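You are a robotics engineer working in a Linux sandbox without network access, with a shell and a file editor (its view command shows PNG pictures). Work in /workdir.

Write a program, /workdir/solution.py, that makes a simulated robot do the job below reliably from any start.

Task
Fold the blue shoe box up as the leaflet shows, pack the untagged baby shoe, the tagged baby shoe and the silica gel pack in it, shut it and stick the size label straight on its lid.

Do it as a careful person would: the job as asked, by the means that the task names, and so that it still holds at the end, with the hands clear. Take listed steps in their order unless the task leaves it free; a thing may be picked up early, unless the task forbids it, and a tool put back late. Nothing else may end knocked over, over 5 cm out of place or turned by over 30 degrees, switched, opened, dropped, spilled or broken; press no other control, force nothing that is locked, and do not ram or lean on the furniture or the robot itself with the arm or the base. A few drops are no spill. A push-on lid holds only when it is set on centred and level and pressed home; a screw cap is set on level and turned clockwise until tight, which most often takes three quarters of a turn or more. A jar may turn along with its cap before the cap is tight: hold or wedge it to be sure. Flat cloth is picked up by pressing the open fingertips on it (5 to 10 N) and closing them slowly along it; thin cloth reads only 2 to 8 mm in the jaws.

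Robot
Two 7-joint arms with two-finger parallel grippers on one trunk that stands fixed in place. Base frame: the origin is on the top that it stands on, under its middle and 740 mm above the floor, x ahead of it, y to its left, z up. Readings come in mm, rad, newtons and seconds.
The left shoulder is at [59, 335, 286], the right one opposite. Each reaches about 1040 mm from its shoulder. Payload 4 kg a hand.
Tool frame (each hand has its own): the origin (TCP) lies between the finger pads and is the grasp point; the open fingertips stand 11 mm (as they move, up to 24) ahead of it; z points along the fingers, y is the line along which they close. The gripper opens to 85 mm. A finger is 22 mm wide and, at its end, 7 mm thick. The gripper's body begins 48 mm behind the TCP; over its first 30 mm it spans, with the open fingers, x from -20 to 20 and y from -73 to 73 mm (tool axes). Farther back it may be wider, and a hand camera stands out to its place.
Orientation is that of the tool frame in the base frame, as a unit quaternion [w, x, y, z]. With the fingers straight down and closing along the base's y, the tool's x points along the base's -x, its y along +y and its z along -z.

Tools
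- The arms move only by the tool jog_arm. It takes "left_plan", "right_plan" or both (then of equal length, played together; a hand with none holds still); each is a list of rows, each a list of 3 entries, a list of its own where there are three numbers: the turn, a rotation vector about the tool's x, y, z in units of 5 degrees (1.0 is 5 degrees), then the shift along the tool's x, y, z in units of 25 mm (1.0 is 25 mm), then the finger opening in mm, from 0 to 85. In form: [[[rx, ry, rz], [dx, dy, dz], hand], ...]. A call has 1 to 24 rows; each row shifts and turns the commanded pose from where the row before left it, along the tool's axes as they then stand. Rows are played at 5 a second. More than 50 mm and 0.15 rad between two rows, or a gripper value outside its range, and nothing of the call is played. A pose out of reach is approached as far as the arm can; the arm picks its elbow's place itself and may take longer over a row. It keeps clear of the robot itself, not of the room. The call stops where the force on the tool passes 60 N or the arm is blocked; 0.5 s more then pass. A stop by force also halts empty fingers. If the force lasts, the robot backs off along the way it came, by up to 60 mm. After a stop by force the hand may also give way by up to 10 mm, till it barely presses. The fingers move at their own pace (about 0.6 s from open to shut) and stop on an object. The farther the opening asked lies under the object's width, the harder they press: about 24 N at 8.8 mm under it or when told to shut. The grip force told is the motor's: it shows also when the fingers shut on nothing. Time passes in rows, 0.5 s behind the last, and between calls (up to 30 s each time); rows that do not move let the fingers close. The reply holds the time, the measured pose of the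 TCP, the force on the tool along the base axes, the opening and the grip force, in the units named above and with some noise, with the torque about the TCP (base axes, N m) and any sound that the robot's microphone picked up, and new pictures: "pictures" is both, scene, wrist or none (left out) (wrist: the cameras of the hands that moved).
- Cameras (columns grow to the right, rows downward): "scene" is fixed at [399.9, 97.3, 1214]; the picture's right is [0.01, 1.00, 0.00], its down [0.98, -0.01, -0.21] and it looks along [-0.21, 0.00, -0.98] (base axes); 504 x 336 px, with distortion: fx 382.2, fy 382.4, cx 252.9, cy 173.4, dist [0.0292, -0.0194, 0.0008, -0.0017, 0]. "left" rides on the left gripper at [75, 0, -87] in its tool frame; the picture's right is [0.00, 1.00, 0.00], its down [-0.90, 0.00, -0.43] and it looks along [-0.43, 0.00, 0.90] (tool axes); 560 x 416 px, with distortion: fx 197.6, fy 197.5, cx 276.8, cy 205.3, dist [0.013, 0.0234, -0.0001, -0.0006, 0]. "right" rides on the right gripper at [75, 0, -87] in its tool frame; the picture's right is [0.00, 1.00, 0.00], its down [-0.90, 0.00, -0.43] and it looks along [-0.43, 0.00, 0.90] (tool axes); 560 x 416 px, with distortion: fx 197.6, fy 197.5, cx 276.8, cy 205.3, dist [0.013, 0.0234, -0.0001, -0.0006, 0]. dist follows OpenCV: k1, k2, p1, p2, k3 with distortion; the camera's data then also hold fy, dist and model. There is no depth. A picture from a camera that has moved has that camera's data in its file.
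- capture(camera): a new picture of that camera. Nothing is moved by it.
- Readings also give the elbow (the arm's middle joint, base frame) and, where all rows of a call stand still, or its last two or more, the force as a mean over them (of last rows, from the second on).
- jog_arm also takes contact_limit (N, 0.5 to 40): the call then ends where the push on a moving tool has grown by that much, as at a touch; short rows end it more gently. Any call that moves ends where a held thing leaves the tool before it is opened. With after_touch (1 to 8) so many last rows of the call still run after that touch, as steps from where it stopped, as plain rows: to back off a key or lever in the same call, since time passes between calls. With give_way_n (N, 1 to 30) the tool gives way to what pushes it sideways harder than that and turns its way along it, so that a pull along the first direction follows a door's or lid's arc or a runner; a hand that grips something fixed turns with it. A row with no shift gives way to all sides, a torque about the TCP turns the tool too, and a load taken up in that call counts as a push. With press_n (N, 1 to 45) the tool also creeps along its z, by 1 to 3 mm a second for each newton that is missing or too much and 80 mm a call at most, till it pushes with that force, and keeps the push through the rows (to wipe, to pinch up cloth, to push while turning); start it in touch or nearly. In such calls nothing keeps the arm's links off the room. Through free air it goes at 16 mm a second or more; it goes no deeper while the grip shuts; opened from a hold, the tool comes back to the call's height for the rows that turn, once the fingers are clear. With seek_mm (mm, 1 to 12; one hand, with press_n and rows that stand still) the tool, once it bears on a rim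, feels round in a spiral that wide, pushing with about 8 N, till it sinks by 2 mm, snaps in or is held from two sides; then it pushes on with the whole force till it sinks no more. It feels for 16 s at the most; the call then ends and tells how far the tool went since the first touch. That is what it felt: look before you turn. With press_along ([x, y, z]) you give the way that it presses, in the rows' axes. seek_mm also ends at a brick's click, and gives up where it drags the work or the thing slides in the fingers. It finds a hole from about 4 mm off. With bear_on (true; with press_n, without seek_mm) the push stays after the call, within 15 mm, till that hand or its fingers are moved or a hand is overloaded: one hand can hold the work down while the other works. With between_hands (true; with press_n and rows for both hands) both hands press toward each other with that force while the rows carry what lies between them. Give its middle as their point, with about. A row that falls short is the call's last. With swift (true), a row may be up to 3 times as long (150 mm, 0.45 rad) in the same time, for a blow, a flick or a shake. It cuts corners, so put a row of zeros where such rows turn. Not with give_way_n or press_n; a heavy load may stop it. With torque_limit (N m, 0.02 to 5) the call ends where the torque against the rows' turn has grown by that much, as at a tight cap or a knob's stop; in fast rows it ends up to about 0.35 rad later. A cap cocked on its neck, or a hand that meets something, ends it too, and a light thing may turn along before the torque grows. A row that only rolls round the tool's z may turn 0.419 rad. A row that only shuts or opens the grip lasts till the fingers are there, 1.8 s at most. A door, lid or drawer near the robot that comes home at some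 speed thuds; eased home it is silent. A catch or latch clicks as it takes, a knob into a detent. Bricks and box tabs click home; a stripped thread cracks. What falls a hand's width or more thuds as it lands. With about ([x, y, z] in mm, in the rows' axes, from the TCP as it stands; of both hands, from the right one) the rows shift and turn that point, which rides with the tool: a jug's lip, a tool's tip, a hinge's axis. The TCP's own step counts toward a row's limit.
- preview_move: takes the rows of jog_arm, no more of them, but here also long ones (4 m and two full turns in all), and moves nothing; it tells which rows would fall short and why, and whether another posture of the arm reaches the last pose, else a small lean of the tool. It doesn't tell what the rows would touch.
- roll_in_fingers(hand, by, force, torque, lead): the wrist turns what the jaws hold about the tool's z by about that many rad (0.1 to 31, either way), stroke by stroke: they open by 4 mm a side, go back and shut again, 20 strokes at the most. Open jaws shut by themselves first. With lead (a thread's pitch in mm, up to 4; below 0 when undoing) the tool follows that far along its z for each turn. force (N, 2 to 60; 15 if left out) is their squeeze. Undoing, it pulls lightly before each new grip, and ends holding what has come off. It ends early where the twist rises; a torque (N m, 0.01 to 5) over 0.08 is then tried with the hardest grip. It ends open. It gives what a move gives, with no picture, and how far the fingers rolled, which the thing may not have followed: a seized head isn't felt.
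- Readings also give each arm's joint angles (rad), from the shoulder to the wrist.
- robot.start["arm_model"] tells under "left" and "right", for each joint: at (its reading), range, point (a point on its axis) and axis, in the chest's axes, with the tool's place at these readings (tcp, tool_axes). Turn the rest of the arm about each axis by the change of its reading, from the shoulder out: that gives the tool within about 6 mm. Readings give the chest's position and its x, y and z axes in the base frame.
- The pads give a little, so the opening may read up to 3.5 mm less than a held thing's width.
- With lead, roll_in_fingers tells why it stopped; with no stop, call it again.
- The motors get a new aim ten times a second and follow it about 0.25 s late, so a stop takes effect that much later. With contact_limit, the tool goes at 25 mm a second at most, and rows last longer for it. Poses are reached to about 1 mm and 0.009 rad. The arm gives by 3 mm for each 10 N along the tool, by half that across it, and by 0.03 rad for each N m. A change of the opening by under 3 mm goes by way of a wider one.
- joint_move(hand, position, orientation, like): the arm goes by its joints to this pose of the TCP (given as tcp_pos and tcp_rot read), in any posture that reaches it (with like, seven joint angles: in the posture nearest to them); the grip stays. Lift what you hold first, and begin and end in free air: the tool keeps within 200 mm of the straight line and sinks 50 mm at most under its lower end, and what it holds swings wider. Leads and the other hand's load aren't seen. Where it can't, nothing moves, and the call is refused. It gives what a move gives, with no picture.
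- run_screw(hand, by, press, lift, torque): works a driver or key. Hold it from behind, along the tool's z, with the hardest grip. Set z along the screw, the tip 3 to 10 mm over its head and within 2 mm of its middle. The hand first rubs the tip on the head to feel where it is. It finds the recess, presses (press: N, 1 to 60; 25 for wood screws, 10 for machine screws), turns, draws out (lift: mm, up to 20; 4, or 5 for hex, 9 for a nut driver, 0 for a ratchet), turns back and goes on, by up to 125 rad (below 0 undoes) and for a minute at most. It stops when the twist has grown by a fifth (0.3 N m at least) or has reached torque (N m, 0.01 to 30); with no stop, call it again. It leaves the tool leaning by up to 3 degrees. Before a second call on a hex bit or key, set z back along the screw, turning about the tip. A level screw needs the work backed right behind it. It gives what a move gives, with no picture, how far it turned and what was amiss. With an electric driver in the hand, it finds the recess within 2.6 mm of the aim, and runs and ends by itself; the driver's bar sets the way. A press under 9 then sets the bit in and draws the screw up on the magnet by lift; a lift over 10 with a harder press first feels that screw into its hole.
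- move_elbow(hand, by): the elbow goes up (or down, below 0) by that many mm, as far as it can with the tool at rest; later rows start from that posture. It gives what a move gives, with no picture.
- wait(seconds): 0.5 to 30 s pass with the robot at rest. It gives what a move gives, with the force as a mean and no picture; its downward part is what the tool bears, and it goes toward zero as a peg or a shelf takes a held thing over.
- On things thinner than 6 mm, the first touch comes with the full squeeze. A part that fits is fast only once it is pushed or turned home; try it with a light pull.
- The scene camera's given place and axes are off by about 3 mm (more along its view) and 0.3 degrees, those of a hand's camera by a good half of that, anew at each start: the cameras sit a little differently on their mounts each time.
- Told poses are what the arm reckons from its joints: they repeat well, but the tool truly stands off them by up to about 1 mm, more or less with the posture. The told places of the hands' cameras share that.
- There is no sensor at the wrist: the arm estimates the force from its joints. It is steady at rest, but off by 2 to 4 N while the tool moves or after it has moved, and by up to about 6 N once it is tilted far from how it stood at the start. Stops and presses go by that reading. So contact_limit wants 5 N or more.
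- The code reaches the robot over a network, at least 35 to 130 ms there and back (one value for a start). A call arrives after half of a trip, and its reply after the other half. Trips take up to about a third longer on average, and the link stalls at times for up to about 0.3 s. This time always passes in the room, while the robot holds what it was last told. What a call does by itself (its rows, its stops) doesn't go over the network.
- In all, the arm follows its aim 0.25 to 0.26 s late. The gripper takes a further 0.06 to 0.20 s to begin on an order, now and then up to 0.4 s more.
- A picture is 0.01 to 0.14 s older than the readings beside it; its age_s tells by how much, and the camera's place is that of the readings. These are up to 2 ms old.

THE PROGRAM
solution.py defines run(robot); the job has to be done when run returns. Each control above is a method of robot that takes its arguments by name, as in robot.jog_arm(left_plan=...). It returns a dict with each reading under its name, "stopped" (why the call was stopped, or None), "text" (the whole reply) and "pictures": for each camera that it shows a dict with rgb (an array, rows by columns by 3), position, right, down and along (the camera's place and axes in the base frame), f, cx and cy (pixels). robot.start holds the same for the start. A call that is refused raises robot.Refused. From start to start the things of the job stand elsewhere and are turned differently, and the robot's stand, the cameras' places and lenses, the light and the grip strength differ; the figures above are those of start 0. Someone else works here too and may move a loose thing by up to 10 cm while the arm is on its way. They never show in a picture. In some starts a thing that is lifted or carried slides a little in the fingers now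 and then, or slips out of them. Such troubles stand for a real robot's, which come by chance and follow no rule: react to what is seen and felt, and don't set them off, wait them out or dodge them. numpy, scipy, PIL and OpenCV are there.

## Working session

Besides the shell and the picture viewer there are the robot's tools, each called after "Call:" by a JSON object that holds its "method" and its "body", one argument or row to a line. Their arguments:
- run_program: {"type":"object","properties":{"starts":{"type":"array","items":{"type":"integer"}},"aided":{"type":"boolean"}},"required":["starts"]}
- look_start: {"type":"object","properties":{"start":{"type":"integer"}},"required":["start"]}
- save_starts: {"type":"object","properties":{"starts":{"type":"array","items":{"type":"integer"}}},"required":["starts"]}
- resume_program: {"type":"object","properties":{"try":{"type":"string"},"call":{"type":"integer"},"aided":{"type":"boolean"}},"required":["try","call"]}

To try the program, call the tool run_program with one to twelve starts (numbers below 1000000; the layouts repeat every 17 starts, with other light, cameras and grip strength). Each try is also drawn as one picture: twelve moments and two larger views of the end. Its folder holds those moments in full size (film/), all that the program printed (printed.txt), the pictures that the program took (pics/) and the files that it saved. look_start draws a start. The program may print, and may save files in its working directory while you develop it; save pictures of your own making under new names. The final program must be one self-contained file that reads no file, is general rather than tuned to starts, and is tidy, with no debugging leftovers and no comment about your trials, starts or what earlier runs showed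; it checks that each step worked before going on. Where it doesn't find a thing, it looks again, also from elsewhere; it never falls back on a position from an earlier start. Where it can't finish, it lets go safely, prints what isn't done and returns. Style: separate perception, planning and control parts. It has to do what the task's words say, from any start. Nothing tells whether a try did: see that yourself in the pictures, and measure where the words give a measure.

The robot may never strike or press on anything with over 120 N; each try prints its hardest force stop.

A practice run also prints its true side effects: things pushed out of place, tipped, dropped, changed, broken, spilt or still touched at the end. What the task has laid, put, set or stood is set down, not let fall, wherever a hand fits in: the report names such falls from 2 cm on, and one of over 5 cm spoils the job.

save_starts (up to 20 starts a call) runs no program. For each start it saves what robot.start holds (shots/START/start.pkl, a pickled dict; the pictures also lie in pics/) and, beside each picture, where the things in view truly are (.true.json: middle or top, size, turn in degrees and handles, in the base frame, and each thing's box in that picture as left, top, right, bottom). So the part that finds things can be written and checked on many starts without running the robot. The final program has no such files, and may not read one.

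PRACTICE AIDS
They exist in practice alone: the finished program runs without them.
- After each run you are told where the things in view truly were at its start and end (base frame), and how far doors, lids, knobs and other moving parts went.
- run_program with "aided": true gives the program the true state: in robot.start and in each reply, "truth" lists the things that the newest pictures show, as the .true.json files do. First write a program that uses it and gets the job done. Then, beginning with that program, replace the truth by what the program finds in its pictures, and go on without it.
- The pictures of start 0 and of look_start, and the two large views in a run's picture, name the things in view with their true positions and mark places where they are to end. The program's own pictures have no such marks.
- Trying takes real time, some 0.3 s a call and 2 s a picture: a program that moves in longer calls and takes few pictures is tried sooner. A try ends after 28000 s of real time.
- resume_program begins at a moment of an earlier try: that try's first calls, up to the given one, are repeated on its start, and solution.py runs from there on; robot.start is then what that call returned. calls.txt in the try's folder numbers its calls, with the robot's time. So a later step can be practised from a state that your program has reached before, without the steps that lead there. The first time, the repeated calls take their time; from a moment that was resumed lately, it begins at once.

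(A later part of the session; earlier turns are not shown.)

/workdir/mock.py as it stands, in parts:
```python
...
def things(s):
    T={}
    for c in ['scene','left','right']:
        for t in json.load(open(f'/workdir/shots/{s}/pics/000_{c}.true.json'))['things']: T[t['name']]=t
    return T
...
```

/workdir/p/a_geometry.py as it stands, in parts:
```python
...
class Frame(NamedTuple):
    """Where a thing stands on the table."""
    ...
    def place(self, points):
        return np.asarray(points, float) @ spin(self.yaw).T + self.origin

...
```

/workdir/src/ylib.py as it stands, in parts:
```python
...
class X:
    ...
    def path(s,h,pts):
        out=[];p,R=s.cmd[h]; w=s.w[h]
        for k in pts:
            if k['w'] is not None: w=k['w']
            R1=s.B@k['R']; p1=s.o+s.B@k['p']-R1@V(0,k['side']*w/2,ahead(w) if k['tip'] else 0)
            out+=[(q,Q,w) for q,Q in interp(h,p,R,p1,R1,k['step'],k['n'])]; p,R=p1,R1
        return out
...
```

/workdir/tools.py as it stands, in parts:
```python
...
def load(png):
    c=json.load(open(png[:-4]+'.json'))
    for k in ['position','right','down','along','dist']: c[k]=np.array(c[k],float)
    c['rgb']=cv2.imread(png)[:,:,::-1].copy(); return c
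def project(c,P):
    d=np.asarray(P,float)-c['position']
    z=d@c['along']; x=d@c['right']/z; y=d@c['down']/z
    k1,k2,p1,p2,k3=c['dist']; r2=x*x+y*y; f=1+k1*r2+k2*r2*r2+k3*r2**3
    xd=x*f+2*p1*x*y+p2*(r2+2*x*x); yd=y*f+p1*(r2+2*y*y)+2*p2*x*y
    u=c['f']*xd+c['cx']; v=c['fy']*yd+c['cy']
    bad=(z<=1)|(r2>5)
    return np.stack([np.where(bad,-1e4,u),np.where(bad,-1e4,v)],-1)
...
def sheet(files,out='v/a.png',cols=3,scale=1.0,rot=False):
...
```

Call:
{"method": "run_program", "body": {
  "starts": [0,1,14,26,41,61],
  "aided": true
}}

```text
start 0: the program ran to its end; ended at 28 s after 16 calls; force stops 0; side effects: none; picture: runs/055_start0/film.png
truly, at the start (base frame, mm): blue shoe box middle [227.0, 219.0, 2.0], turned 84.0 degrees; untagged baby shoe middle [237.0, -278.0, 31.0], turned -35.0 degrees; blue shoe box inside top [223.0, 219.0, 3.0], turned 84.0 degrees; tagged baby shoe middle [230.0, -121.0, 31.0], turned 86.0 degrees; silica gel pack middle [94.0, -75.0, 13.0], turned 128.0 degrees; size label middle [261.0, 594.0, 75.0], turned 76.0 degrees; blue shoe box left front ear middle [316.0, 74.0, 2.0], turned to -0.0 degrees (shut 90.0, open 0.0); shoe strap middle [223.0, -121.0, 46.0], turned to -0.0 degrees (shut 0.0, open 110.0); baby shoe tag middle [204.0, -120.0, 52.0], turned to -0.0 degrees (shut -10.0, open 30.0); label feeder middle [225.0, 603.0, 38.0], turned 76.0 degrees; blue shoe box left wall top middle [209.0, 33.0, 2.0], turned to 0.0 degrees (shut 90.0, open 0.0); blue shoe box left outer wall middle [213.0, 74.0, 2.0], turned to -0.0 degrees (shut 90.0, open 0.0); blue shoe box left inner wall middle [205.0, -7.0, 2.0], turned to 0.0 degrees (shut 90.0, open 0.0); blue shoe box front wall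 middle [330.0, 209.0, 2.0], turned to 0.0 degrees (shut 90.0, open 0.0); blue shoe box right inner wall middle [249.0, 445.0, 2.0], turned to 0.0 degrees (shut 90.0, open 0.0); blue shoe box right front ear middle [343.0, 343.0, 2.0], turned to -0.0 degrees (shut 90.0, open 0.0)
truly, at the end (base frame, mm): blue shoe box middle [227.0, 219.0, 2.0], turned 84.0 degrees; untagged baby shoe middle [237.0, -278.0, 31.0], turned -35.0 degrees; blue shoe box inside top [223.0, 219.0, 3.0], turned 84.0 degrees; tagged baby shoe middle [230.0, -121.0, 31.0], turned 86.0 degrees; silica gel pack middle [94.0, -75.0, 13.0], turned 128.0 degrees; size label middle [261.0, 594.0, 75.0], turned 76.0 degrees; label feeder middle [225.0, 603.0, 38.0], turned 76.0 degrees; blue shoe box right inner wall middle [249.0, 445.0, 2.0], turned to 0.0 degrees (shut 90.0, open 0.0); blue shoe box right wall top middle [245.0, 405.0, 2.0], turned to 0.0 degrees (shut 90.0, open 0.0); blue shoe box right outer wall middle [241.0, 364.0, 2.0], turned to -0.0 degrees (shut 90.0, open 0.0); blue shoe box right back ear middle [138.0, 363.0, 2.0], turned to 0.0 degrees (shut 90.0, open 0.0); blue shoe box right front ear middle [343.0, 343.0, 2.0], turned to -0.0 degrees (shut 90.0, open 0.0); shoe strap middle [241.0, -272.0, 46.0], turned to -0.0 degrees (shut 0.0, open 110.0); blue shoe box back wall middle [123.0, 229.0, 2.0], turned to -0.0 degrees (shut 90.0, open 0.0); blue shoe box front wall middle [330.0, 209.0, 2.0], turned to 0.0 degrees (shut 90.0, open 0.0)
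truly, parts that move: blue shoe box left front ear turns from 90 (shut) to 0 (open) degrees: -0 at the start, -0 to -0 on the way, -0 at the end; shoe strap turns from 0 (shut) to 110 (open) degrees: -0 at the start, -0 to -0 on the way, -0 at the end; baby shoe tag turns from -10 (shut) to 30 (open) degrees: -0 at the start, -0 to -0 on the way, -0 at the end; blue shoe box left wall top turns from 90 (shut) to 0 (open) degrees: 0 at the start, 0 to 0 on the way, 0 at the end; blue shoe box left outer wall turns from 90 (shut) to 0 (open) degrees: -0 at the start, -0 to -0 on the way, -0 at the end; blue shoe box left inner wall turns from 90 (shut) to 0 (open) degrees: 0 at the start, 0 to 0 on the way, 0 at the end; blue shoe box front wall turns from 90 (shut) to 0 (open) degrees: 0 at the start, 0 to 0 on the way, 0 at the end; blue shoe box right inner wall turns from 90 (shut) to 0 (open) degrees: 0 at the start, 0 to 0 on the way, 0 at the end

start 1: the program ran to its end; ended at 27 s after 16 calls; force stops 0; side effects: none; picture: runs/055_start1/film.png
truly, at the start (base frame, mm): blue shoe box middle [480.0, -92.0, 2.0], turned 144.0 degrees; untagged baby shoe middle [803.0, -417.0, 31.0], turned -26.0 degrees; blue shoe box inside top [478.0, -95.0, 3.0], turned 144.0 degrees; tagged baby shoe middle [653.0, -372.0, 31.0], turned 136.0 degrees; silica gel pack middle [444.0, -440.0, 13.0], turned -110.0 degrees; size label middle [184.0, -48.0, 75.0], turned 110.0 degrees; blue shoe box front wall middle [542.0, -8.0, 2.0], turned to 0.0 degrees (shut 90.0, open 0.0); blue shoe box right front ear middle [432.0, 71.0, 2.0], turned to -0.0 degrees (shut 90.0, open 0.0); blue shoe box left front ear middle [650.0, -89.0, 2.0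], turned to -0.0 degrees (shut 90.0, open 0.0); baby shoe tag middle [635.0, -391.0, 52.0], turned to 0.0 degrees (shut -10.0, open 30.0); blue shoe box right outer wall middle [362.0, -6.0, 2.0], turned to -0.0 degrees (shut 90.0, open 0.0); blue shoe box left lid wing middle [459.0, -333.0, 2.0], turned to 0.0 degrees (shut 90.0, open 0.0); shoe strap middle [648.0, -376.0, 46.0], turned to -0.0 degrees (shut 0.0, open 110.0); blue shoe box left outer wall middle [598.0, -178.0, 2.0], turned to -0.0 degrees (shut 90.0, open 0.0); blue shoe box right wall top middle [329.0, 18.0, 2.0], turned to 0.0 degrees (shut 90.0, open 0.0); blue shoe box back wall middle [419.0, -176.0, 2.0], turned to -0.0 degrees (shut 90.0, open 0.0)
truly, at the end (base frame, mm): blue shoe box middle [480.0, -92.0, 2.0], turned 144.0 degrees; untagged baby shoe middle [803.0, -417.0, 31.0], turned -26.0 degrees; blue shoe box inside top [478.0, -95.0, 3.0], turned 144.0 degrees; tagged baby shoe middle [653.0, -372.0, 31.0], turned 136.0 degrees; silica gel pack middle [444.0, -440.0, 13.0], turned -110.0 degrees; size label middle [184.0, -48.0, 75.0], turned 110.0 degrees; label feeder middle [150.0, -61.0, 38.0], turned 110.0 degrees; blue shoe box right back ear middle [311.0, -95.0, 2.0], turned to 0.0 degrees (shut 90.0, open 0.0); blue shoe box right inner wall middle [297.0, 42.0, 2.0], turned to 0.0 degrees (shut 90.0, open 0.0); blue shoe box right lid wing middle [257.0, -185.0, 2.0], turned to 0.0 degrees (shut 90.0, open 0.0); blue shoe box right wall top middle [329.0, 18.0, 2.0], turned to 0.0 degrees (shut 90.0, open 0.0); leaflet middle [233.0, -605.0, 133.0], turned 145.0 degrees; blue shoe box right outer wall middle [362.0, -6.0, 2.0], turned to -0.0 degrees (shut 90.0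, open 0.0); blue shoe box back wall middle [419.0, -176.0, 2.0], turned to -0.0 degrees (shut 90.0, open 0.0); blue shoe box lid middle [358.0, -259.0, 2.0], turned to -0.0 degrees (shut 90.0, open 0.0); blue shoe box right front ear middle [432.0, 71.0, 2.0], turned to -0.0 degrees (shut 90.0, open 0.0)
truly, parts that move: blue shoe box front wall turns from 90 (shut) to 0 (open) degrees: 0 at the start, 0 to 0 on the way, 0 at the end; blue shoe box right front ear turns from 90 (shut) to 0 (open) degrees: -0 at the start, -0 to -0 on the way, -0 at the end; blue shoe box left front ear turns from 90 (shut) to 0 (open) degrees: -0 at the start, -0 to -0 on the way, -0 at the end; baby shoe tag turns from -10 (shut) to 30 (open) degrees: 0 at the start, 0 to 0 on the way, 0 at the end; blue shoe box right outer wall turns from 90 (shut) to 0 (open) degrees: -0 at the start, -0 to -0 on the way, -0 at the end; blue shoe box left lid wing turns from 90 (shut) to 0 (open) degrees: 0 at the start, 0 to 0 on the way, 0 at the end; shoe strap turns from 0 (shut) to 110 (open) degrees: -0 at the start, -0 to -0 on the way, -0 at the end; blue shoe box left outer wall turns from 90 (shut) to 0 (open) degrees: -0 at the start, -0 to -0 on the way, -0 at the end

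start 14: the program ran to its end; ended at 26 s after 16 calls; force stops 0; side effects: none; picture: runs/055_start14/film.png
truly, at the start (base frame, mm): blue shoe box middle [238.0, 221.0, 2.0], turned -119.0 degrees; untagged baby shoe middle [86.0, 656.0, 31.0], turned 72.0 degrees; blue shoe box inside top [242.0, 219.0, 3.0], turned -119.0 degrees; tagged baby shoe middle [166.0, 528.0, 31.0], turned -116.0 degrees; silica gel pack middle [33.0, 569.0, 13.0], turned -177.0 degrees; size label middle [206.0, -90.0, 75.0], turned -126.0 degrees; blue shoe box right lid wing middle [360.0, 12.0, 2.0], turned to 0.0 degrees (shut 90.0, open 0.0); leaflet middle [638.0, 436.0, 133.0], turned -77.0 degrees; label feeder middle [236.0, -112.0, 38.0], turned -126.0 degrees; blue shoe box right back ear middle [264.0, 53.0, 2.0], turned to 0.0 degrees (shut 90.0, open 0.0); blue shoe box lid middle [420.0, 122.0, 2.0], turned to -0.0 degrees (shut 90.0, open 0.0); blue shoe box tuck flap middle [506.0, 75.0, 2.0], turned to -0.0 degrees (shut 90.0, open 0.0); blue shoe box left inner wall middle [347.0, 420.0, 2.0], turned to 0.0 degrees (shut 90.0, open 0.0); blue shoe box back wall middle [330.0, 171.0, 2.0], turned to -0.0 degrees (shut 90.0, open 0.0); baby shoe tag middle [190.0, 517.0, 52.0], turned to 0.0 degrees (shut -10.0, open 30.0); shoe strap middle [172.0, 525.0, 46.0], turned to -0.0 degrees (shut 0.0, open 110.0)
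truly, at the end (base frame, mm): blue shoe box middle [238.0, 221.0, 2.0], turned -119.0 degrees; untagged baby shoe middle [86.0, 656.0, 31.0], turned 72.0 degrees; blue shoe box inside top [242.0, 219.0, 3.0], turned -119.0 degrees; tagged baby shoe middle [166.0, 528.0, 31.0], turned -116.0 degrees; silica gel pack middle [33.0, 569.0, 13.0], turned -177.0 degrees; size label middle [206.0, -90.0, 75.0], turned -126.0 degrees; label feeder middle [236.0, -112.0, 38.0], turned -126.0 degrees; blue shoe box right inner wall middle [130.0, 21.0, 2.0], turned to 0.0 degrees (shut 90.0, open 0.0); blue shoe box right back ear middle [264.0, 53.0, 2.0], turned to 0.0 degrees (shut 90.0, open 0.0); blue shoe box right wall top middle [149.0, 57.0, 2.0], turned to 0.0 degrees (shut 90.0, open 0.0); blue shoe box right lid wing middle [360.0, 12.0, 2.0], turned to 0.0 degrees (shut 90.0, open 0.0); blue shoe box right outer wall middle [169.0, 93.0, 2.0], turned to -0.0 degrees (shut 90.0, open 0.0); blue shoe box right front ear middle [84.0, 151.0, 2.0], turned to -0.0 degrees (shut 90.0, open 0.0); blue shoe box back wall middle [330.0, 171.0, 2.0], turned to -0.0 degrees (shut 90.0, open 0.0); blue shoe box lid middle [420.0, 122.0, 2.0], turned to -0.0 degrees (shut 90.0, open 0.0); blue shoe box tuck flap middle [506.0, 75.0, 2.0], turned to -0.0 degrees (shut 90.0, open 0.0)
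truly, parts that move: blue shoe box right lid wing turns from 90 (shut) to 0 (open) degrees: 0 at the start, 0 to 0 on the way, 0 at the end; blue shoe box right back ear turns from 90 (shut) to 0 (open) degrees: 0 at the start, 0 to 0 on the way, 0 at the end; blue shoe box lid turns from 90 (shut) to 0 (open) degrees: -0 at the start, -0 to -0 on the way, -0 at the end; blue shoe box tuck flap turns from 90 (shut) to 0 (open) degrees: -0 at the start, -0 to -0 on the way, -0 at the end; blue shoe box left inner wall turns from 90 (shut) to 0 (open) degrees: 0 at the start, 0 to 0 on the way, 0 at the end; blue shoe box back wall turns from 90 (shut) to 0 (open) degrees: -0 at the start, -0 to -0 on the way, -0 at the end; baby shoe tag turns from -10 (shut) to 30 (open) degrees: 0 at the start, 0 to 0 on the way, 0 at the end; shoe strap turns from 0 (shut) to 110 (open) degrees: -0 at the start, -0 to -0 on the way, -0 at the end

start 26: the program ran to its end; ended at 27 s after 16 calls; force stops 0; side effects: none; picture: runs/055_start26/film.png
truly, at the start (base frame, mm): blue shoe box middle [326.0, -256.0, 2.0], turned 93.0 degrees; untagged baby shoe middle [289.0, -712.0, 31.0], turned -173.0 degrees; blue shoe box inside top [322.0, -256.0, 3.0], turned 93.0 degrees; tagged baby shoe middle [157.0, -555.0, 31.0], turned -108.0 degrees; silica gel pack middle [9.0, -506.0, 13.0], turned 41.0 degrees; size label middle [186.0, 102.0, 75.0], turned 57.0 degrees; shoe strap middle [290.0, -719.0, 46.0], turned to -0.0 degrees (shut 0.0, open 110.0); blue shoe box right wall top middle [315.0, -69.0, 2.0], turned to 0.0 degrees (shut 90.0, open 0.0); blue shoe box right inner wall middle [313.0, -29.0, 2.0], turned to 0.0 degrees (shut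 90.0, open 0.0); blue shoe box right outer wall middle [318.0, -110.0, 2.0], turned to -0.0 degrees (shut 90.0, open 0.0); blue shoe box right front ear middle [421.0, -115.0, 2.0], turned to -0.0 degrees (shut 90.0, open 0.0); baby shoe tag middle [182.0, -563.0, 52.0], turned to 0.0 degrees (shut -10.0, open 30.0); shoe strap middle [163.0, -557.0, 46.0], turned to -0.0 degrees (shut 0.0, open 110.0); blue shoe box right back ear middle [216.0, -127.0, 2.0], turned to 0.0 degrees (shut 90.0, open 0.0); blue shoe box front wall middle [430.0, -249.0, 2.0], turned to 0.0 degrees (shut 90.0, open 0.0); blue shoe box back wall middle [222.0, -262.0, 2.0], turned to -0.0 degrees (shut 90.0, open 0.0)
truly, at the end (base frame, mm): blue shoe box middle [326.0, -256.0, 2.0], turned 93.0 degrees; untagged baby shoe middle [289.0, -712.0, 31.0], turned -173.0 degrees; blue shoe box inside top [322.0, -256.0, 3.0], turned 93.0 degrees; tagged baby shoe middle [157.0, -555.0, 31.0], turned -108.0 degrees; silica gel pack middle [9.0, -506.0, 13.0], turned 41.0 degrees; size label middle [186.0, 102.0, 75.0], turned 57.0 degrees; label feeder middle [155.0, 122.0, 38.0], turned 57.0 degrees; blue shoe box right inner wall middle [313.0, -29.0, 2.0], turned to 0.0 degrees (shut 90.0, open 0.0); blue shoe box right wall top middle [315.0, -69.0, 2.0], turned to 0.0 degrees (shut 90.0, open 0.0); blue shoe box right back ear middle [216.0, -127.0, 2.0], turned to 0.0 degrees (shut 90.0, open 0.0); baby shoe tag middle [182.0, -563.0, 52.0], turned to 0.0 degrees (shut -10.0, open 30.0); shoe strap middle [290.0, -719.0, 46.0], turned to -0.0 degrees (shut 0.0, open 110.0); shoe strap middle [163.0, -557.0, 46.0], turned to -0.0 degrees (shut 0.0, open 110.0); blue shoe box right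 outer wall middle [318.0, -110.0, 2.0], turned to -0.0 degrees (shut 90.0, open 0.0); blue shoe box right lid wing middle [112.0, -143.0, 2.0], turned to 0.0 degrees (shut 90.0, open 0.0); blue shoe box left inner wall middle [340.0, -482.0, 2.0], turned to 0.0 degrees (shut 90.0, open 0.0)
truly, parts that move: shoe strap turns from 0 (shut) to 110 (open) degrees: -0 at the start, -0 to -0 on the way, -0 at the end; blue shoe box right wall top turns from 90 (shut) to 0 (open) degrees: 0 at the start, 0 to 0 on the way, 0 at the end; blue shoe box right inner wall turns from 90 (shut) to 0 (open) degrees: 0 at the start, 0 to 0 on the way, 0 at the end; blue shoe box right outer wall turns from 90 (shut) to 0 (open) degrees: -0 at the start, -0 to -0 on the way, -0 at the end; blue shoe box right front ear turns from 90 (shut) to 0 (open) degrees: -0 at the start, -0 to -0 on the way, -0 at the end; baby shoe tag turns from -10 (shut) to 30 (open) degrees: 0 at the start, 0 to 0 on the way, 0 at the end; shoe strap turns from 0 (shut) to 110 (open) degrees: -0 at the start, -0 to -0 on the way, -0 at the end; blue shoe box right back ear turns from 90 (shut) to 0 (open) degrees: 0 at the start, 0 to 0 on the way, 0 at the end

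start 41: the program ran to its end; ended at 30 s after 16 calls; force stops 0; side effects: none; picture: runs/055_start41/film.png
truly, at the start (base frame, mm): blue shoe box middle [313.0, 76.0, 2.0], turned 87.0 degrees; untagged baby shoe middle [32.0, -156.0, 31.0], turned 10.0 degrees; blue shoe box inside top [309.0, 76.0, 3.0], turned 87.0 degrees; tagged baby shoe middle [222.0, -278.0, 31.0], turned 92.0 degrees; silica gel pack middle [152.0, -185.0, 13.0], turned 16.0 degrees; size label middle [341.0, 421.0, 75.0], turned 102.0 degrees; blue shoe box left front ear middle [409.0, -64.0, 2.0], turned to -0.0 degrees (shut 90.0, open 0.0); blue shoe box left inner wall middle [302.0, -151.0, 2.0], turned to 0.0 degrees (shut 90.0, open 0.0); blue shoe box left wall top middle [304.0, -111.0, 2.0], turned to 0.0 degrees (shut 90.0, open 0.0); blue shoe box right front ear middle [421.0, 206.0, 2.0], turned to -0.0 degrees (shut 90.0, open 0.0); shoe strap middle [215.0, -278.0, 46.0], turned to -0.0 degrees (shut 0.0, open 110.0); blue shoe box left outer wall middle [306.0, -70.0, 2.0], turned to -0.0 degrees (shut 90.0, open 0.0); blue shoe box right wall top middle [321.0, 262.0, 2.0], turned to 0.0 degrees (shut 90.0, open 0.0); blue shoe box right inner wall middle [323.0, 303.0, 2.0], turned to 0.0 degrees (shut 90.0, open 0.0); blue shoe box right outer wall middle [319.0, 222.0, 2.0], turned to -0.0 degrees (shut 90.0, open 0.0); label feeder middle [305.0, 413.0, 38.0], turned 102.0 degrees
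truly, at the end (base frame, mm): blue shoe box middle [313.0, 76.0, 2.0], turned 87.0 degrees; untagged baby shoe middle [32.0, -156.0, 31.0], turned 10.0 degrees; blue shoe box inside top [309.0, 76.0, 3.0], turned 87.0 degrees; tagged baby shoe middle [222.0, -278.0, 31.0], turned 92.0 degrees; silica gel pack middle [152.0, -185.0, 13.0], turned 16.0 degrees; size label middle [341.0, 421.0, 75.0], turned 102.0 degrees; label feeder middle [305.0, 413.0, 38.0], turned 102.0 degrees; blue shoe box right inner wall middle [323.0, 303.0, 2.0], turned to 0.0 degrees (shut 90.0, open 0.0); blue shoe box right wall top middle [321.0, 262.0, 2.0], turned to 0.0 degrees (shut 90.0, open 0.0); blue shoe box right outer wall middle [319.0, 222.0, 2.0], turned to -0.0 degrees (shut 90.0, open 0.0); blue shoe box right front ear middle [421.0, 206.0, 2.0], turned to -0.0 degrees (shut 90.0, open 0.0); blue shoe box right back ear middle [216.0, 216.0, 2.0], turned to 0.0 degrees (shut 90.0, open 0.0); blue shoe box right lid wing middle [112.0, 211.0, 2.0], turned to 0.0 degrees (shut 90.0, open 0.0); shoe strap middle [215.0, -278.0, 46.0], turned to -0.0 degrees (shut 0.0, open 110.0); blue shoe box front wall middle [416.0, 71.0, 2.0], turned to 0.0 degrees (shut 90.0, open 0.0); baby shoe tag middle [196.0, -279.0, 52.0], turned to -0.0 degrees (shut -10.0, open 30.0)
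truly, parts that move: blue shoe box left front ear turns from 90 (shut) to 0 (open) degrees: -0 at the start, -0 to -0 on the way, -0 at the end; blue shoe box left inner wall turns from 90 (shut) to 0 (open) degrees: 0 at the start, 0 to 0 on the way, 0 at the end; blue shoe box left wall top turns from 90 (shut) to 0 (open) degrees: 0 at the start, 0 to 0 on the way, 0 at the end; blue shoe box right front ear turns from 90 (shut) to 0 (open) degrees: -0 at the start, -0 to -0 on the way, -0 at the end; shoe strap turns from 0 (shut) to 110 (open) degrees: -0 at the start, -0 to -0 on the way, -0 at the end; blue shoe box left outer wall turns from 90 (shut) to 0 (open) degrees: -0 at the start, -0 to -0 on the way, -0 at the end; blue shoe box right wall top turns from 90 (shut) to 0 (open) degrees: 0 at the start, 0 to 0 on the way, 0 at the end; blue shoe box right inner wall turns from 90 (shut) to 0 (open) degrees: 0 at the start, 0 to 0 on the way, 0 at the end

start 61: the program ran to its end; ended at 31 s after 16 calls; force stops 0; side effects: none; picture: runs/055_start61/film.png
truly, at the start (base frame, mm): blue shoe box middle [258.0, -279.0, 2.0], turned 71.0 degrees; untagged baby shoe middle [18.0, -518.0, 31.0], turned 124.0 degrees; blue shoe box inside top [255.0, -277.0, 3.0], turned 71.0 degrees; tagged baby shoe middle [225.0, -663.0, 31.0], turned 25.0 degrees; silica gel pack middle [392.0, -486.0, 13.0], turned 136.0 degrees; size label middle [167.0, 49.0, 75.0], turned 102.0 degrees; blue shoe box left front ear middle [311.0, -440.0, 2.0], turned to -0.0 degrees (shut 90.0, open 0.0); blue shoe box front wall middle [356.0, -313.0, 2.0], turned to 0.0 degrees (shut 90.0, open 0.0); blue shoe box right front ear middle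 [400.0, -185.0, 2.0], turned to -0.0 degrees (shut 90.0, open 0.0); blue shoe box right inner wall middle [333.0, -64.0, 2.0], turned to 0.0 degrees (shut 90.0, open 0.0); blue shoe box right wall top middle [320.0, -102.0, 2.0], turned to 0.0 degrees (shut 90.0, open 0.0); baby shoe tag middle [214.0, -639.0, 52.0], turned to 0.0 degrees (shut -10.0, open 30.0); shoe strap middle [223.0, -657.0, 46.0], turned to -0.0 degrees (shut 0.0, open 110.0); blue shoe box left outer wall middle [210.0, -416.0, 2.0], turned to -0.0 degrees (shut 90.0, open 0.0); blue shoe box right outer wall middle [307.0, -141.0, 2.0], turned to -0.0 degrees (shut 90.0, open 0.0); blue shoe box left wall top middle [197.0, -455.0, 2.0], turned to 0.0 degrees (shut 90.0, open 0.0)
truly, at the end (base frame, mm): blue shoe box middle [258.0, -279.0, 2.0], turned 71.0 degrees; untagged baby shoe middle [18.0, -518.0, 31.0], turned 124.0 degrees; blue shoe box inside top [255.0, -277.0, 3.0], turned 71.0 degrees; tagged baby shoe middle [225.0, -663.0, 31.0], turned 25.0 degrees; silica gel pack middle [392.0, -486.0, 13.0], turned 136.0 degrees; size label middle [167.0, 49.0, 75.0], turned 102.0 degrees; label feeder middle [131.0, 41.0, 38.0], turned 102.0 degrees; blue shoe box right lid wing middle [104.0, -92.0, 2.0], turned to 0.0 degrees (shut 90.0, open 0.0); blue shoe box right back ear middle [206.0, -117.0, 2.0], turned to 0.0 degrees (shut 90.0, open 0.0); blue shoe box right inner wall middle [333.0, -64.0, 2.0], turned to 0.0 degrees (shut 90.0, open 0.0); blue shoe box right wall top middle [320.0, -102.0, 2.0], turned to 0.0 degrees (shut 90.0, open 0.0); baby shoe tag middle [214.0, -639.0, 52.0], turned to 0.0 degrees (shut -10.0, open 30.0); blue shoe box right outer wall middle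 [307.0, -141.0, 2.0], turned to -0.0 degrees (shut 90.0, open 0.0); shoe strap middle [223.0, -657.0, 46.0], turned to -0.0 degrees (shut 0.0, open 110.0); blue shoe box left front ear middle [311.0, -440.0, 2.0], turned to -0.0 degrees (shut 90.0, open 0.0); blue shoe box lid middle [63.0, -210.0, 2.0], turned to -0.0 degrees (shut 90.0, open 0.0)
truly, parts that move: blue shoe box left front ear turns from 90 (shut) to 0 (open) degrees: -0 at the start, -0 to -0 on the way, -0 at the end; blue shoe box front wall turns from 90 (shut) to 0 (open) degrees: 0 at the start, 0 to 0 on the way, 0 at the end; blue shoe box right front ear turns from 90 (shut) to 0 (open) degrees: -0 at the start, -0 to -0 on the way, -0 at the end; blue shoe box right inner wall turns from 90 (shut) to 0 (open) degrees: 0 at the start, 0 to 0 on the way, 0 at the end; blue shoe box right wall top turns from 90 (shut) to 0 (open) degrees: 0 at the start, 0 to 0 on the way, 0 at the end; baby shoe tag turns from -10 (shut) to 30 (open) degrees: 0 at the start, 0 to 0 on the way, 0 at the end; shoe strap turns from 0 (shut) to 110 (open) degrees: -0 at the start, -0 to -0 on the way, -0 at the end; blue shoe box left outer wall turns from 90 (shut) to 0 (open) degrees: -0 at the start, -0 to -0 on the way, -0 at the end
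```

```bash
cd /workdir && for s in 0 1 14 26 41 61; do cat runs/055_start$s/log.txt | tr '\n' ';'; echo; done; ls runs/055_start0/pics | head -40; python -c "
from tools import *
sheet(sorted(glob.glob('runs/055_start41/pics/*.png')),cols=3,scale=0.9)"
```

```text
over left 85.2 5.4;over right 85.2 5.4;blank left 85.2 8.5;blank right 85.2 8.5;untagged baby shoe right 50.1 16.4;tagged baby shoe right 50.1 18.9;silica gel pack right 50.1 21.7;size label left 50.4 27.5;
over left 85.2 5.5;over right 85.2 5.5;blank left 85.2 9.2;blank right 85.2 9.2;untagged baby shoe right 50.4 16.9;tagged baby shoe right 50.4 18.6;silica gel pack right 50.4 20.6;size label left 50.4 26.9;
over left 85.1 5.5;over right 85.1 5.5;blank left 85.1 8.7;blank right 85.1 8.7;untagged baby shoe left 50.4 16.2;tagged baby shoe left 50.4 17.9;silica gel pack left 50.4 19.5;size label left 50.4 26.0;
over left 85.1 5.7;over right 85.1 5.7;blank left 85.1 9.0;blank right 85.1 9.0;untagged baby shoe right 50.4 15.7;tagged baby shoe right 50.1 17.5;silica gel pack right 50.1 19.5;size label left 50.4 26.7;
over left 85.1 5.5;over right 85.1 5.5;blank left 85.1 9.4;blank right 85.1 9.4;untagged baby shoe left 50.6 20.0;tagged baby shoe left 50.6 24.1;silica gel pack left 50.6 25.4;size label left 50.6 29.9;
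over left 85.1 5.5;over right 85.1 5.5;blank left 85.1 9.6;blank right 85.1 9.6;untagged baby shoe right 49.9 18.4;tagged baby shoe right 49.9 22.0;silica gel pack right 49.9 24.6;size label left 50.4 31.1;
000_left.json
000_left.png
000_right.json
000_right.png
000_scene.json
000_scene.png
003_left.json
003_left.png
004_right.json
004_right.png
006_left.json
006_left.png
007_right.json
007_right.png
011_right.json
011_right.png
014_right.json
014_right.png
016_right.json
016_right.png
020_left.json
020_left.png
```

View /workdir/v/a.png

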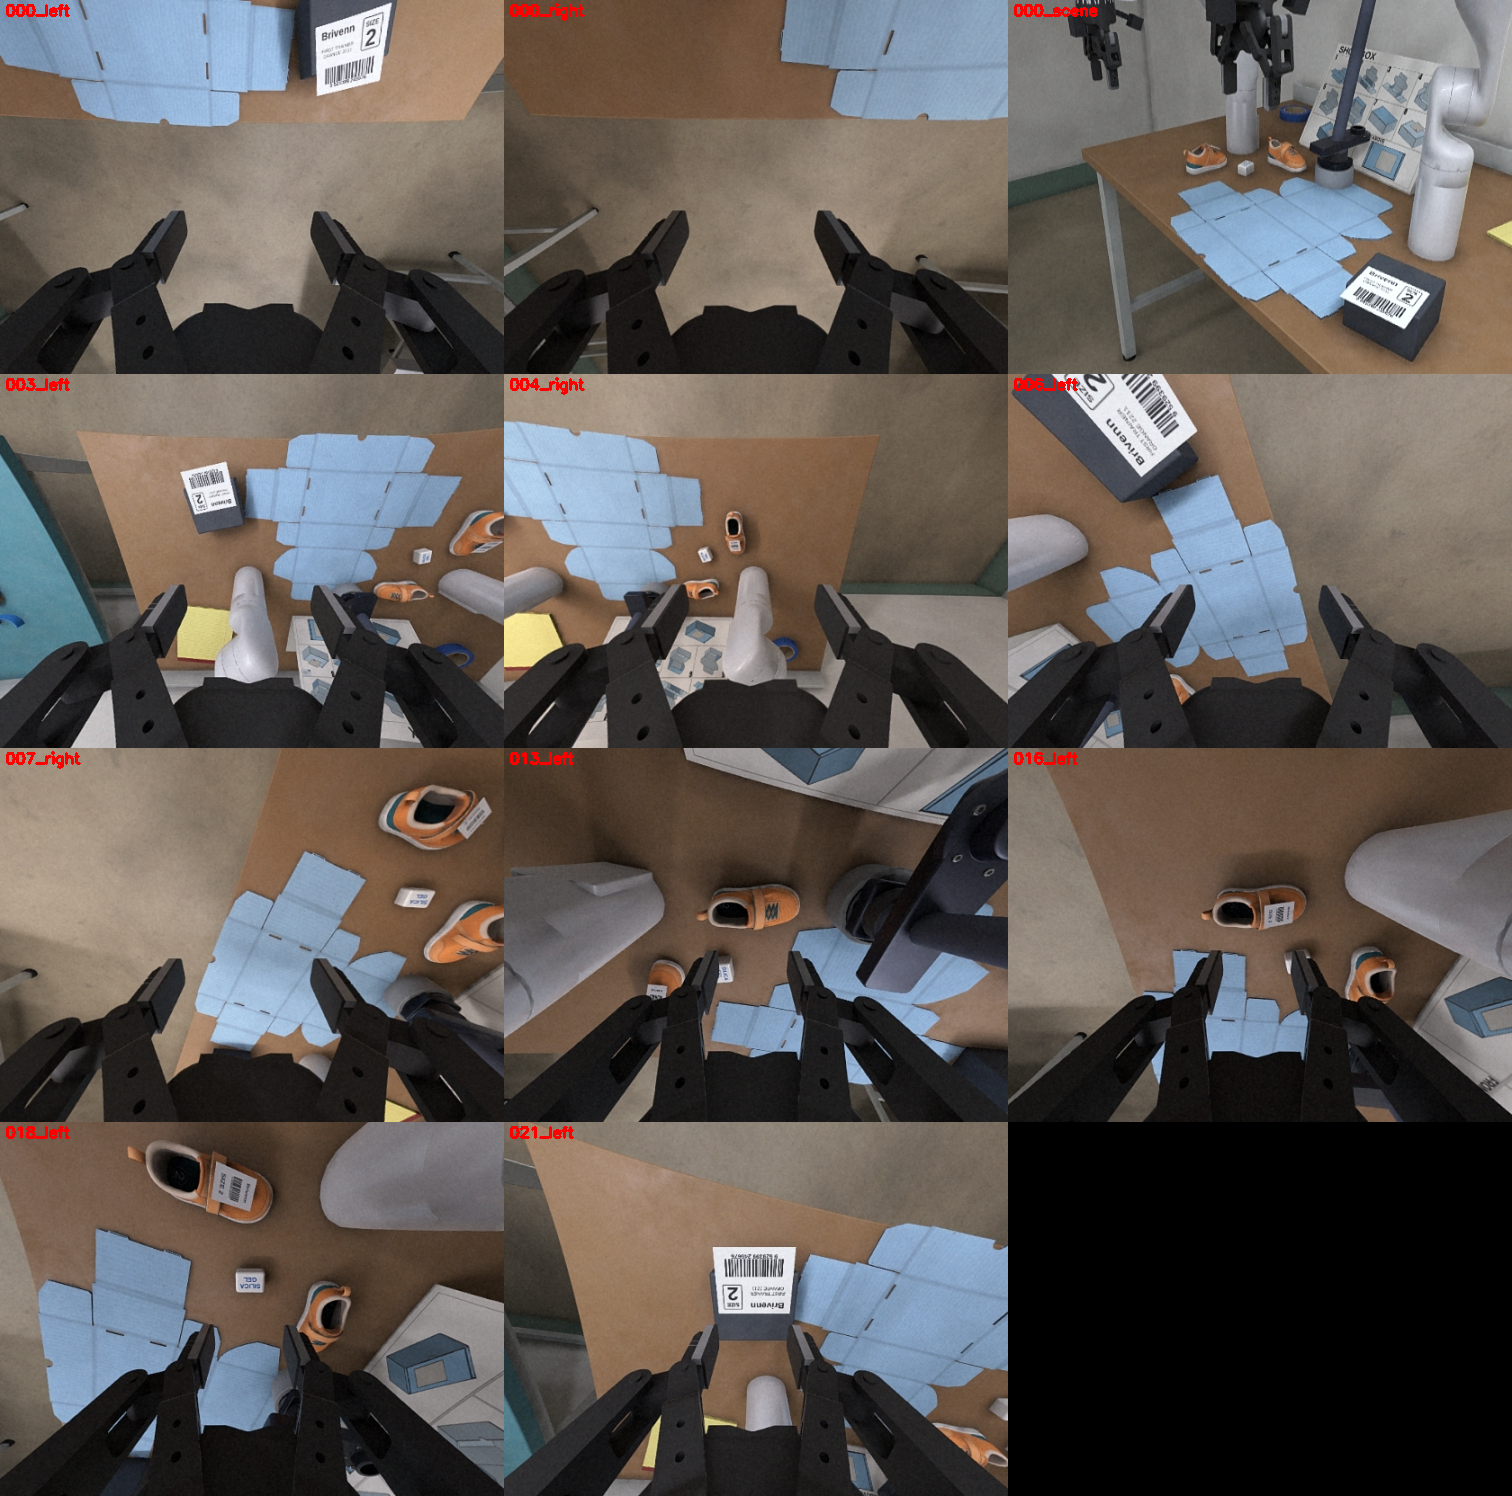

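```bash
cd /workdir && python -c "
from tools import *
f=lambda s:[p for p in sorted(glob.glob('runs/055_start%d/pics/*.png'%s))][2:]
sheet(f(1)[:5]+f(1)[-2:]+f(14)[:5]+f(14)[-4:],cols=4,scale=0.75)"
```

```text
(no output)
```

View /workdir/v/a.png

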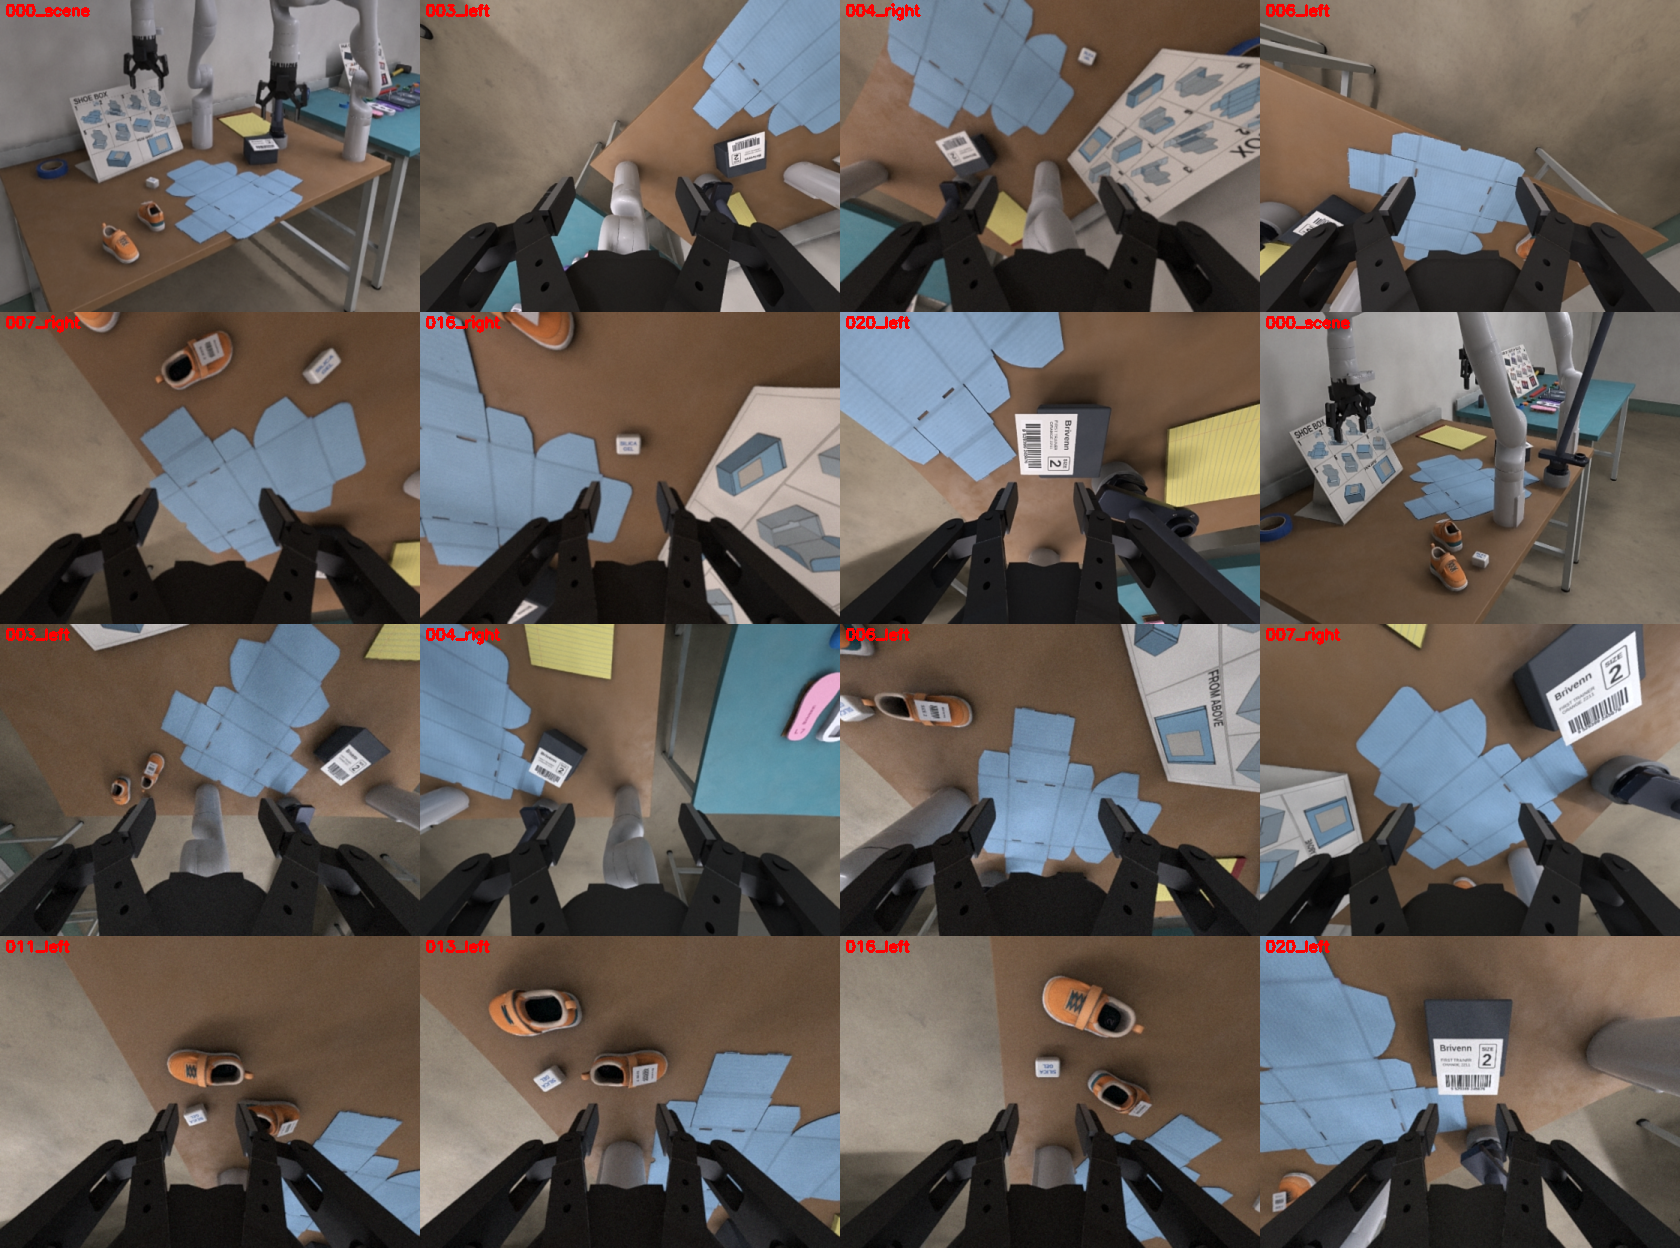

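```bash
cd /workdir && cat > /tmp/col.py <<'EOF'
import sys; sys.path.insert(0,'/workdir')
from tools import *; from mock import things; from solution import *
np.set_printoptions(precision=2,suppress=True,linewidth=200)
def feat(c,P):
    uv=project(c,P); ok=(uv[:,0]>2)&(uv[:,0]<c['rgb'].shape[1]-3)&(uv[:,1]>2)&(uv[:,1]<(c['rgb'].shape[0]-3 if c['f']>250 else 230))
    if ok.sum()<len(P)*.3: return None
    im=cv2.GaussianBlur(c['rgb'].astype('f4'),(0,0),.7)+4; p=np.log(im[uv[ok,1].round().astype(int),uv[ok,0].round().astype(int)])
    return np.median(np.c_[p[:,0]-p[:,2],p[:,1]-(p[:,0]+p[:,2])/2,p.mean(1)],0)
rng=np.random.default_rng(0); U=lambda a,b,n=60:rng.uniform(a,b,(n,3))
F=lambda t:Frame(*t['centre'][:2],t['yaw'])
rows={}
for s in list(range(17))+[33,50,67]:
    T=things(s)
    for cn in ('scene','left','right'):
        c=load(f'shots/{s}/pics/000_{cn}.png'); B=F(T['blue shoe box'])
        r={'card':feat(c,B.place(U((-250,-60,3),(250,60,3),200))),'table':feat(c,B.place(np.vstack([U((185,-110,0),(250,-75,0)),U((-250,-110,0),(-185,-75,0)),U((180,80,0),(250,130,0)),U((-250,80,0),(-180,130,0))]))),'floor':feat(c,B.place(U((-200,-330,0),(200,-280,0))))}
        if cn=='scene':
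            r['shoe']=feat(c,F(T['untagged baby shoe']).place(U((-15,30,30),(15,55,35))));r['gel']=feat(c,F(T['silica gel pack']).place(U((-14,-10,24),(14,10,24))));r['label']=feat(c,F(T['size label']).place(U((-45,-40,75),(45,40,75))))
        if r['card'] is None: continue
        print(s,cn,*[f'{k}{v}' for k,v in r.items() if v is not None])
EOF
python /tmp/col.py
```

```text
0 scene card[-0.4  -0.    5.17] table[ 0.35 -0.02  4.87] floor[ 0.12 -0.01  4.94] shoe[-0.08 -0.04  5.1 ] gel[-0.11 -0.04  5.17] label[-0.04 -0.01  5.39]
0 left card[-0.32  0.04  5.41] floor[0.12 0.   5.05]
0 right card[-0.4   0.03  5.36] table[ 0.31 -0.01  5.02] floor[0.06 0.01 5.24]
1 scene card[-0.39  0.    5.08] table[ 0.46 -0.01  4.46] floor[0.2  0.01 4.29] shoe[0.95 0.   4.79] gel[-0.01 -0.03  5.09] label[-0.02 -0.03  5.19]
1 left card[-0.33  0.01  5.1 ] table[ 0.46 -0.    4.63] floor[0.23 0.01 4.95]
1 right card[-0.29  0.    5.05] table[ 0.52 -0.01  4.46]
2 scene card[-0.29  0.01  5.07] table[ 0.49 -0.    4.6 ] floor[0.3  0.03 4.8 ] shoe[1.11 0.02 4.68] gel[ 0.08 -0.01  4.97] label[ 0.05 -0.01  5.26]
2 left card[-0.35  0.03  5.16] table[0.47 0.03 4.7 ] floor[0.23 0.05 4.66]
2 right card[-0.28  0.02  5.28] table[ 0.48 -0.    4.71]
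3 scene card[-0.3   0.    5.02] table[ 0.52 -0.01  4.55] floor[0.31 0.02 4.36] shoe[ 0.81 -0.03  4.39] gel[ 0.02 -0.03  5.02] label[ 0.05 -0.02  5.23]
3 left card[-0.28 -0.    5.16] table[0.5  0.   4.66]
3 right card[-0.29 -0.    5.29]
4 scene card[-0.35  0.    5.15] table[ 0.46 -0.01  4.64] floor[0.18 0.   4.88] shoe[ 1.   -0.01  4.66] gel[-0.16 -0.04  4.98] label[-0.   -0.01  5.43]
4 right card[-0.28 -0.    5.21] table[ 0.48 -0.02  4.73]
5 scene card[-0.28  0.    5.21] table[ 0.55 -0.    4.74] floor[0.29 0.02 4.92] shoe[ 0.78 -0.02  4.53] gel[ 0.01 -0.03  5.22] label[ 0.06 -0.02  5.33]
5 left card[-0.34  0.02  5.22] table[0.49 0.01 4.79] floor[0.2  0.02 5.1 ]
5 right card[-0.34  0.02  5.25] table[0.47 0.01 4.81]
6 scene card[-0.39  0.01  5.16] table[ 0.39 -0.01  4.63] floor[0.16 0.02 4.59] shoe[ 0.59 -0.04  4.1 ] gel[-0.05 -0.02  5.23] label[-0.01 -0.01  5.48]
6 left card[-0.42  0.01  5.17] table[0.27 0.   4.79]
6 right card[-0.41  0.01  5.11] table[0.43 0.01 4.58]
7 scene card[-0.27  0.    5.08] table[ 0.59 -0.    4.56] floor[0.33 0.02 4.57] shoe[1.02 0.02 4.76] gel[ 0.1  -0.03  5.08] label[ 0.05 -0.01  5.25]
7 left card[-0.24  0.01  5.11] table[0.63 0.01 4.61] floor[0.33 0.02 4.9 ]
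7 right card[-0.3   0.01  5.09] table[ 0.53 -0.    4.61]
8 scene card[-0.38  0.    5.25] table[ 0.43 -0.01  4.67] floor[0.15 0.03 3.93] shoe[ 0.82 -0.02  4.51] gel[-0.07 -0.04  5.13] label[-0.   -0.01  5.52]
8 right card[-0.32  0.    5.07] floor[0.21 0.   5.01]
9 scene card[-0.53  0.03  5.15] table[0.17 0.01 4.78] floor[0.05 0.04 4.74] shoe[0.87 0.02 4.55] gel[-0.11  0.01  4.6 ] label[-0.14  0.01  5.17]
9 left card[-0.38  0.01  5.19] table[ 0.41 -0.01  4.88] floor[0.21 0.01 4.78]
10 scene card[-0.42  0.03  5.04] table[0.34 0.01 4.64] floor[0.17 0.04 4.84] shoe[0.98 0.03 4.2 ] gel[-0.12 -0.01  5.26] label[-0.05  0.    5.36]
10 left card[-0.41  0.03  5.11] table[0.43 0.02 4.69]
11 scene card[-0.27  0.03  5.13] table[0.3  0.02 4.49] floor[0.31 0.04 4.74] shoe[1.12 0.03 4.6 ] gel[ 0.06 -0.    5.12] label[ 0.04 -0.    5.36]
11 right card[-0.32  0.04  5.27] table[0.35 0.04 4.83] floor[0.2  0.04 5.04]
12 scene card[-0.28  0.03  5.11] table[0.61 0.03 4.52] floor[0.32 0.05 4.32] shoe[0.77 0.02 4.28] gel[ 0.04 -0.01  5.01] label[0.05 0.01 5.37]
12 left card[-0.28  0.02  5.11] table[0.57 0.01 4.59] floor[0.31 0.03 4.68]
12 right card[-0.33  0.02  5.1 ] table[0.46 0.01 4.58] floor[0.22 0.03 4.84]
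13 scene card[-0.36  0.01  5.31] table[0.45 0.   4.82] floor[0.16 0.01 5.07] shoe[0.97 0.02 4.93] gel[-0.1  -0.02  5.22] label[-0.01 -0.01  5.4 ]
13 left card[-0.36  0.02  5.36] table[0.44 0.01 4.84] floor[0.14 0.02 5.16]
14 scene card[-0.37  0.02  4.86] table[ 0.45 -0.    4.35] floor[0.42 0.   4.48] shoe[0.99 0.01 4.7 ] gel[-0.01 -0.01  5.14] label[-0.   -0.02  4.82]
14 left card[-0.39  0.02  5.01] table[ 0.42 -0.01  4.54]
14 right card[-0.41  0.02  4.98] table[0.45 0.01 4.34]
15 scene card[-0.34  0.01  5.22] table[0.52 0.01 4.65] floor[0.23 0.02 4.48] shoe[1.   0.01 4.73] gel[-0.02 -0.02  5.1 ] label[ 0.01 -0.01  5.24]
15 left card[-0.34  0.03  5.39] table[0.38 0.01 4.97] floor[0.13 0.02 5.09]
16 scene card[-0.45  0.03  5.14] table[0.36 0.01 4.63] floor[0.09 0.06 3.87] shoe[0.88 0.02 4.75] gel[-0.13 -0.01  5.04] label[-0.06  0.    5.27]
16 left card[-0.44  0.02  5.14] table[0.36 0.   4.67] floor[0.08 0.02 4.87]
33 scene card[-0.35 -0.    5.08] table[ 0.48 -0.02  4.57] floor[0.21 0.02 3.99] shoe[ 1.03 -0.01  4.64] gel[-0.05 -0.04  4.99] label[-0.01 -0.02  5.35]
33 left card[-0.37  0.    5.1 ] table[ 0.45 -0.01  4.6 ] floor[0.2  0.01 4.72]
33 right card[-0.38 -0.    5.19] floor[0.16 0.   4.97]
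50 scene card[-0.25  0.02  5.04] table[0.57 0.01 4.6 ] floor[0.14 0.03 4.28] shoe[1.1  0.03 4.72] gel[ 0.1  -0.    5.05] label[ 0.08 -0.    5.21]
50 left card[-0.21  0.03  5.25] table[0.61 0.02 4.76] floor[0.37 0.03 4.88]
50 right card[-0.29  0.03  5.2 ] table[0.52 0.01 4.66] floor[0.26 0.03 5.02]
67 scene card[-0.35  0.02  5.06] table[0.5  0.01 4.52] floor[0.24 0.04 3.96] shoe[1.04 0.02 4.63] gel[-0.04 -0.02  5.02] label[ 0.   -0.01  5.33]
67 left card[-0.4   0.02  5.13] table[0.42 0.01 4.62] floor[0.17 0.02 4.74]
67 right card[-0.35  0.02  5.17] floor[0.21 0.02 4.93]
```

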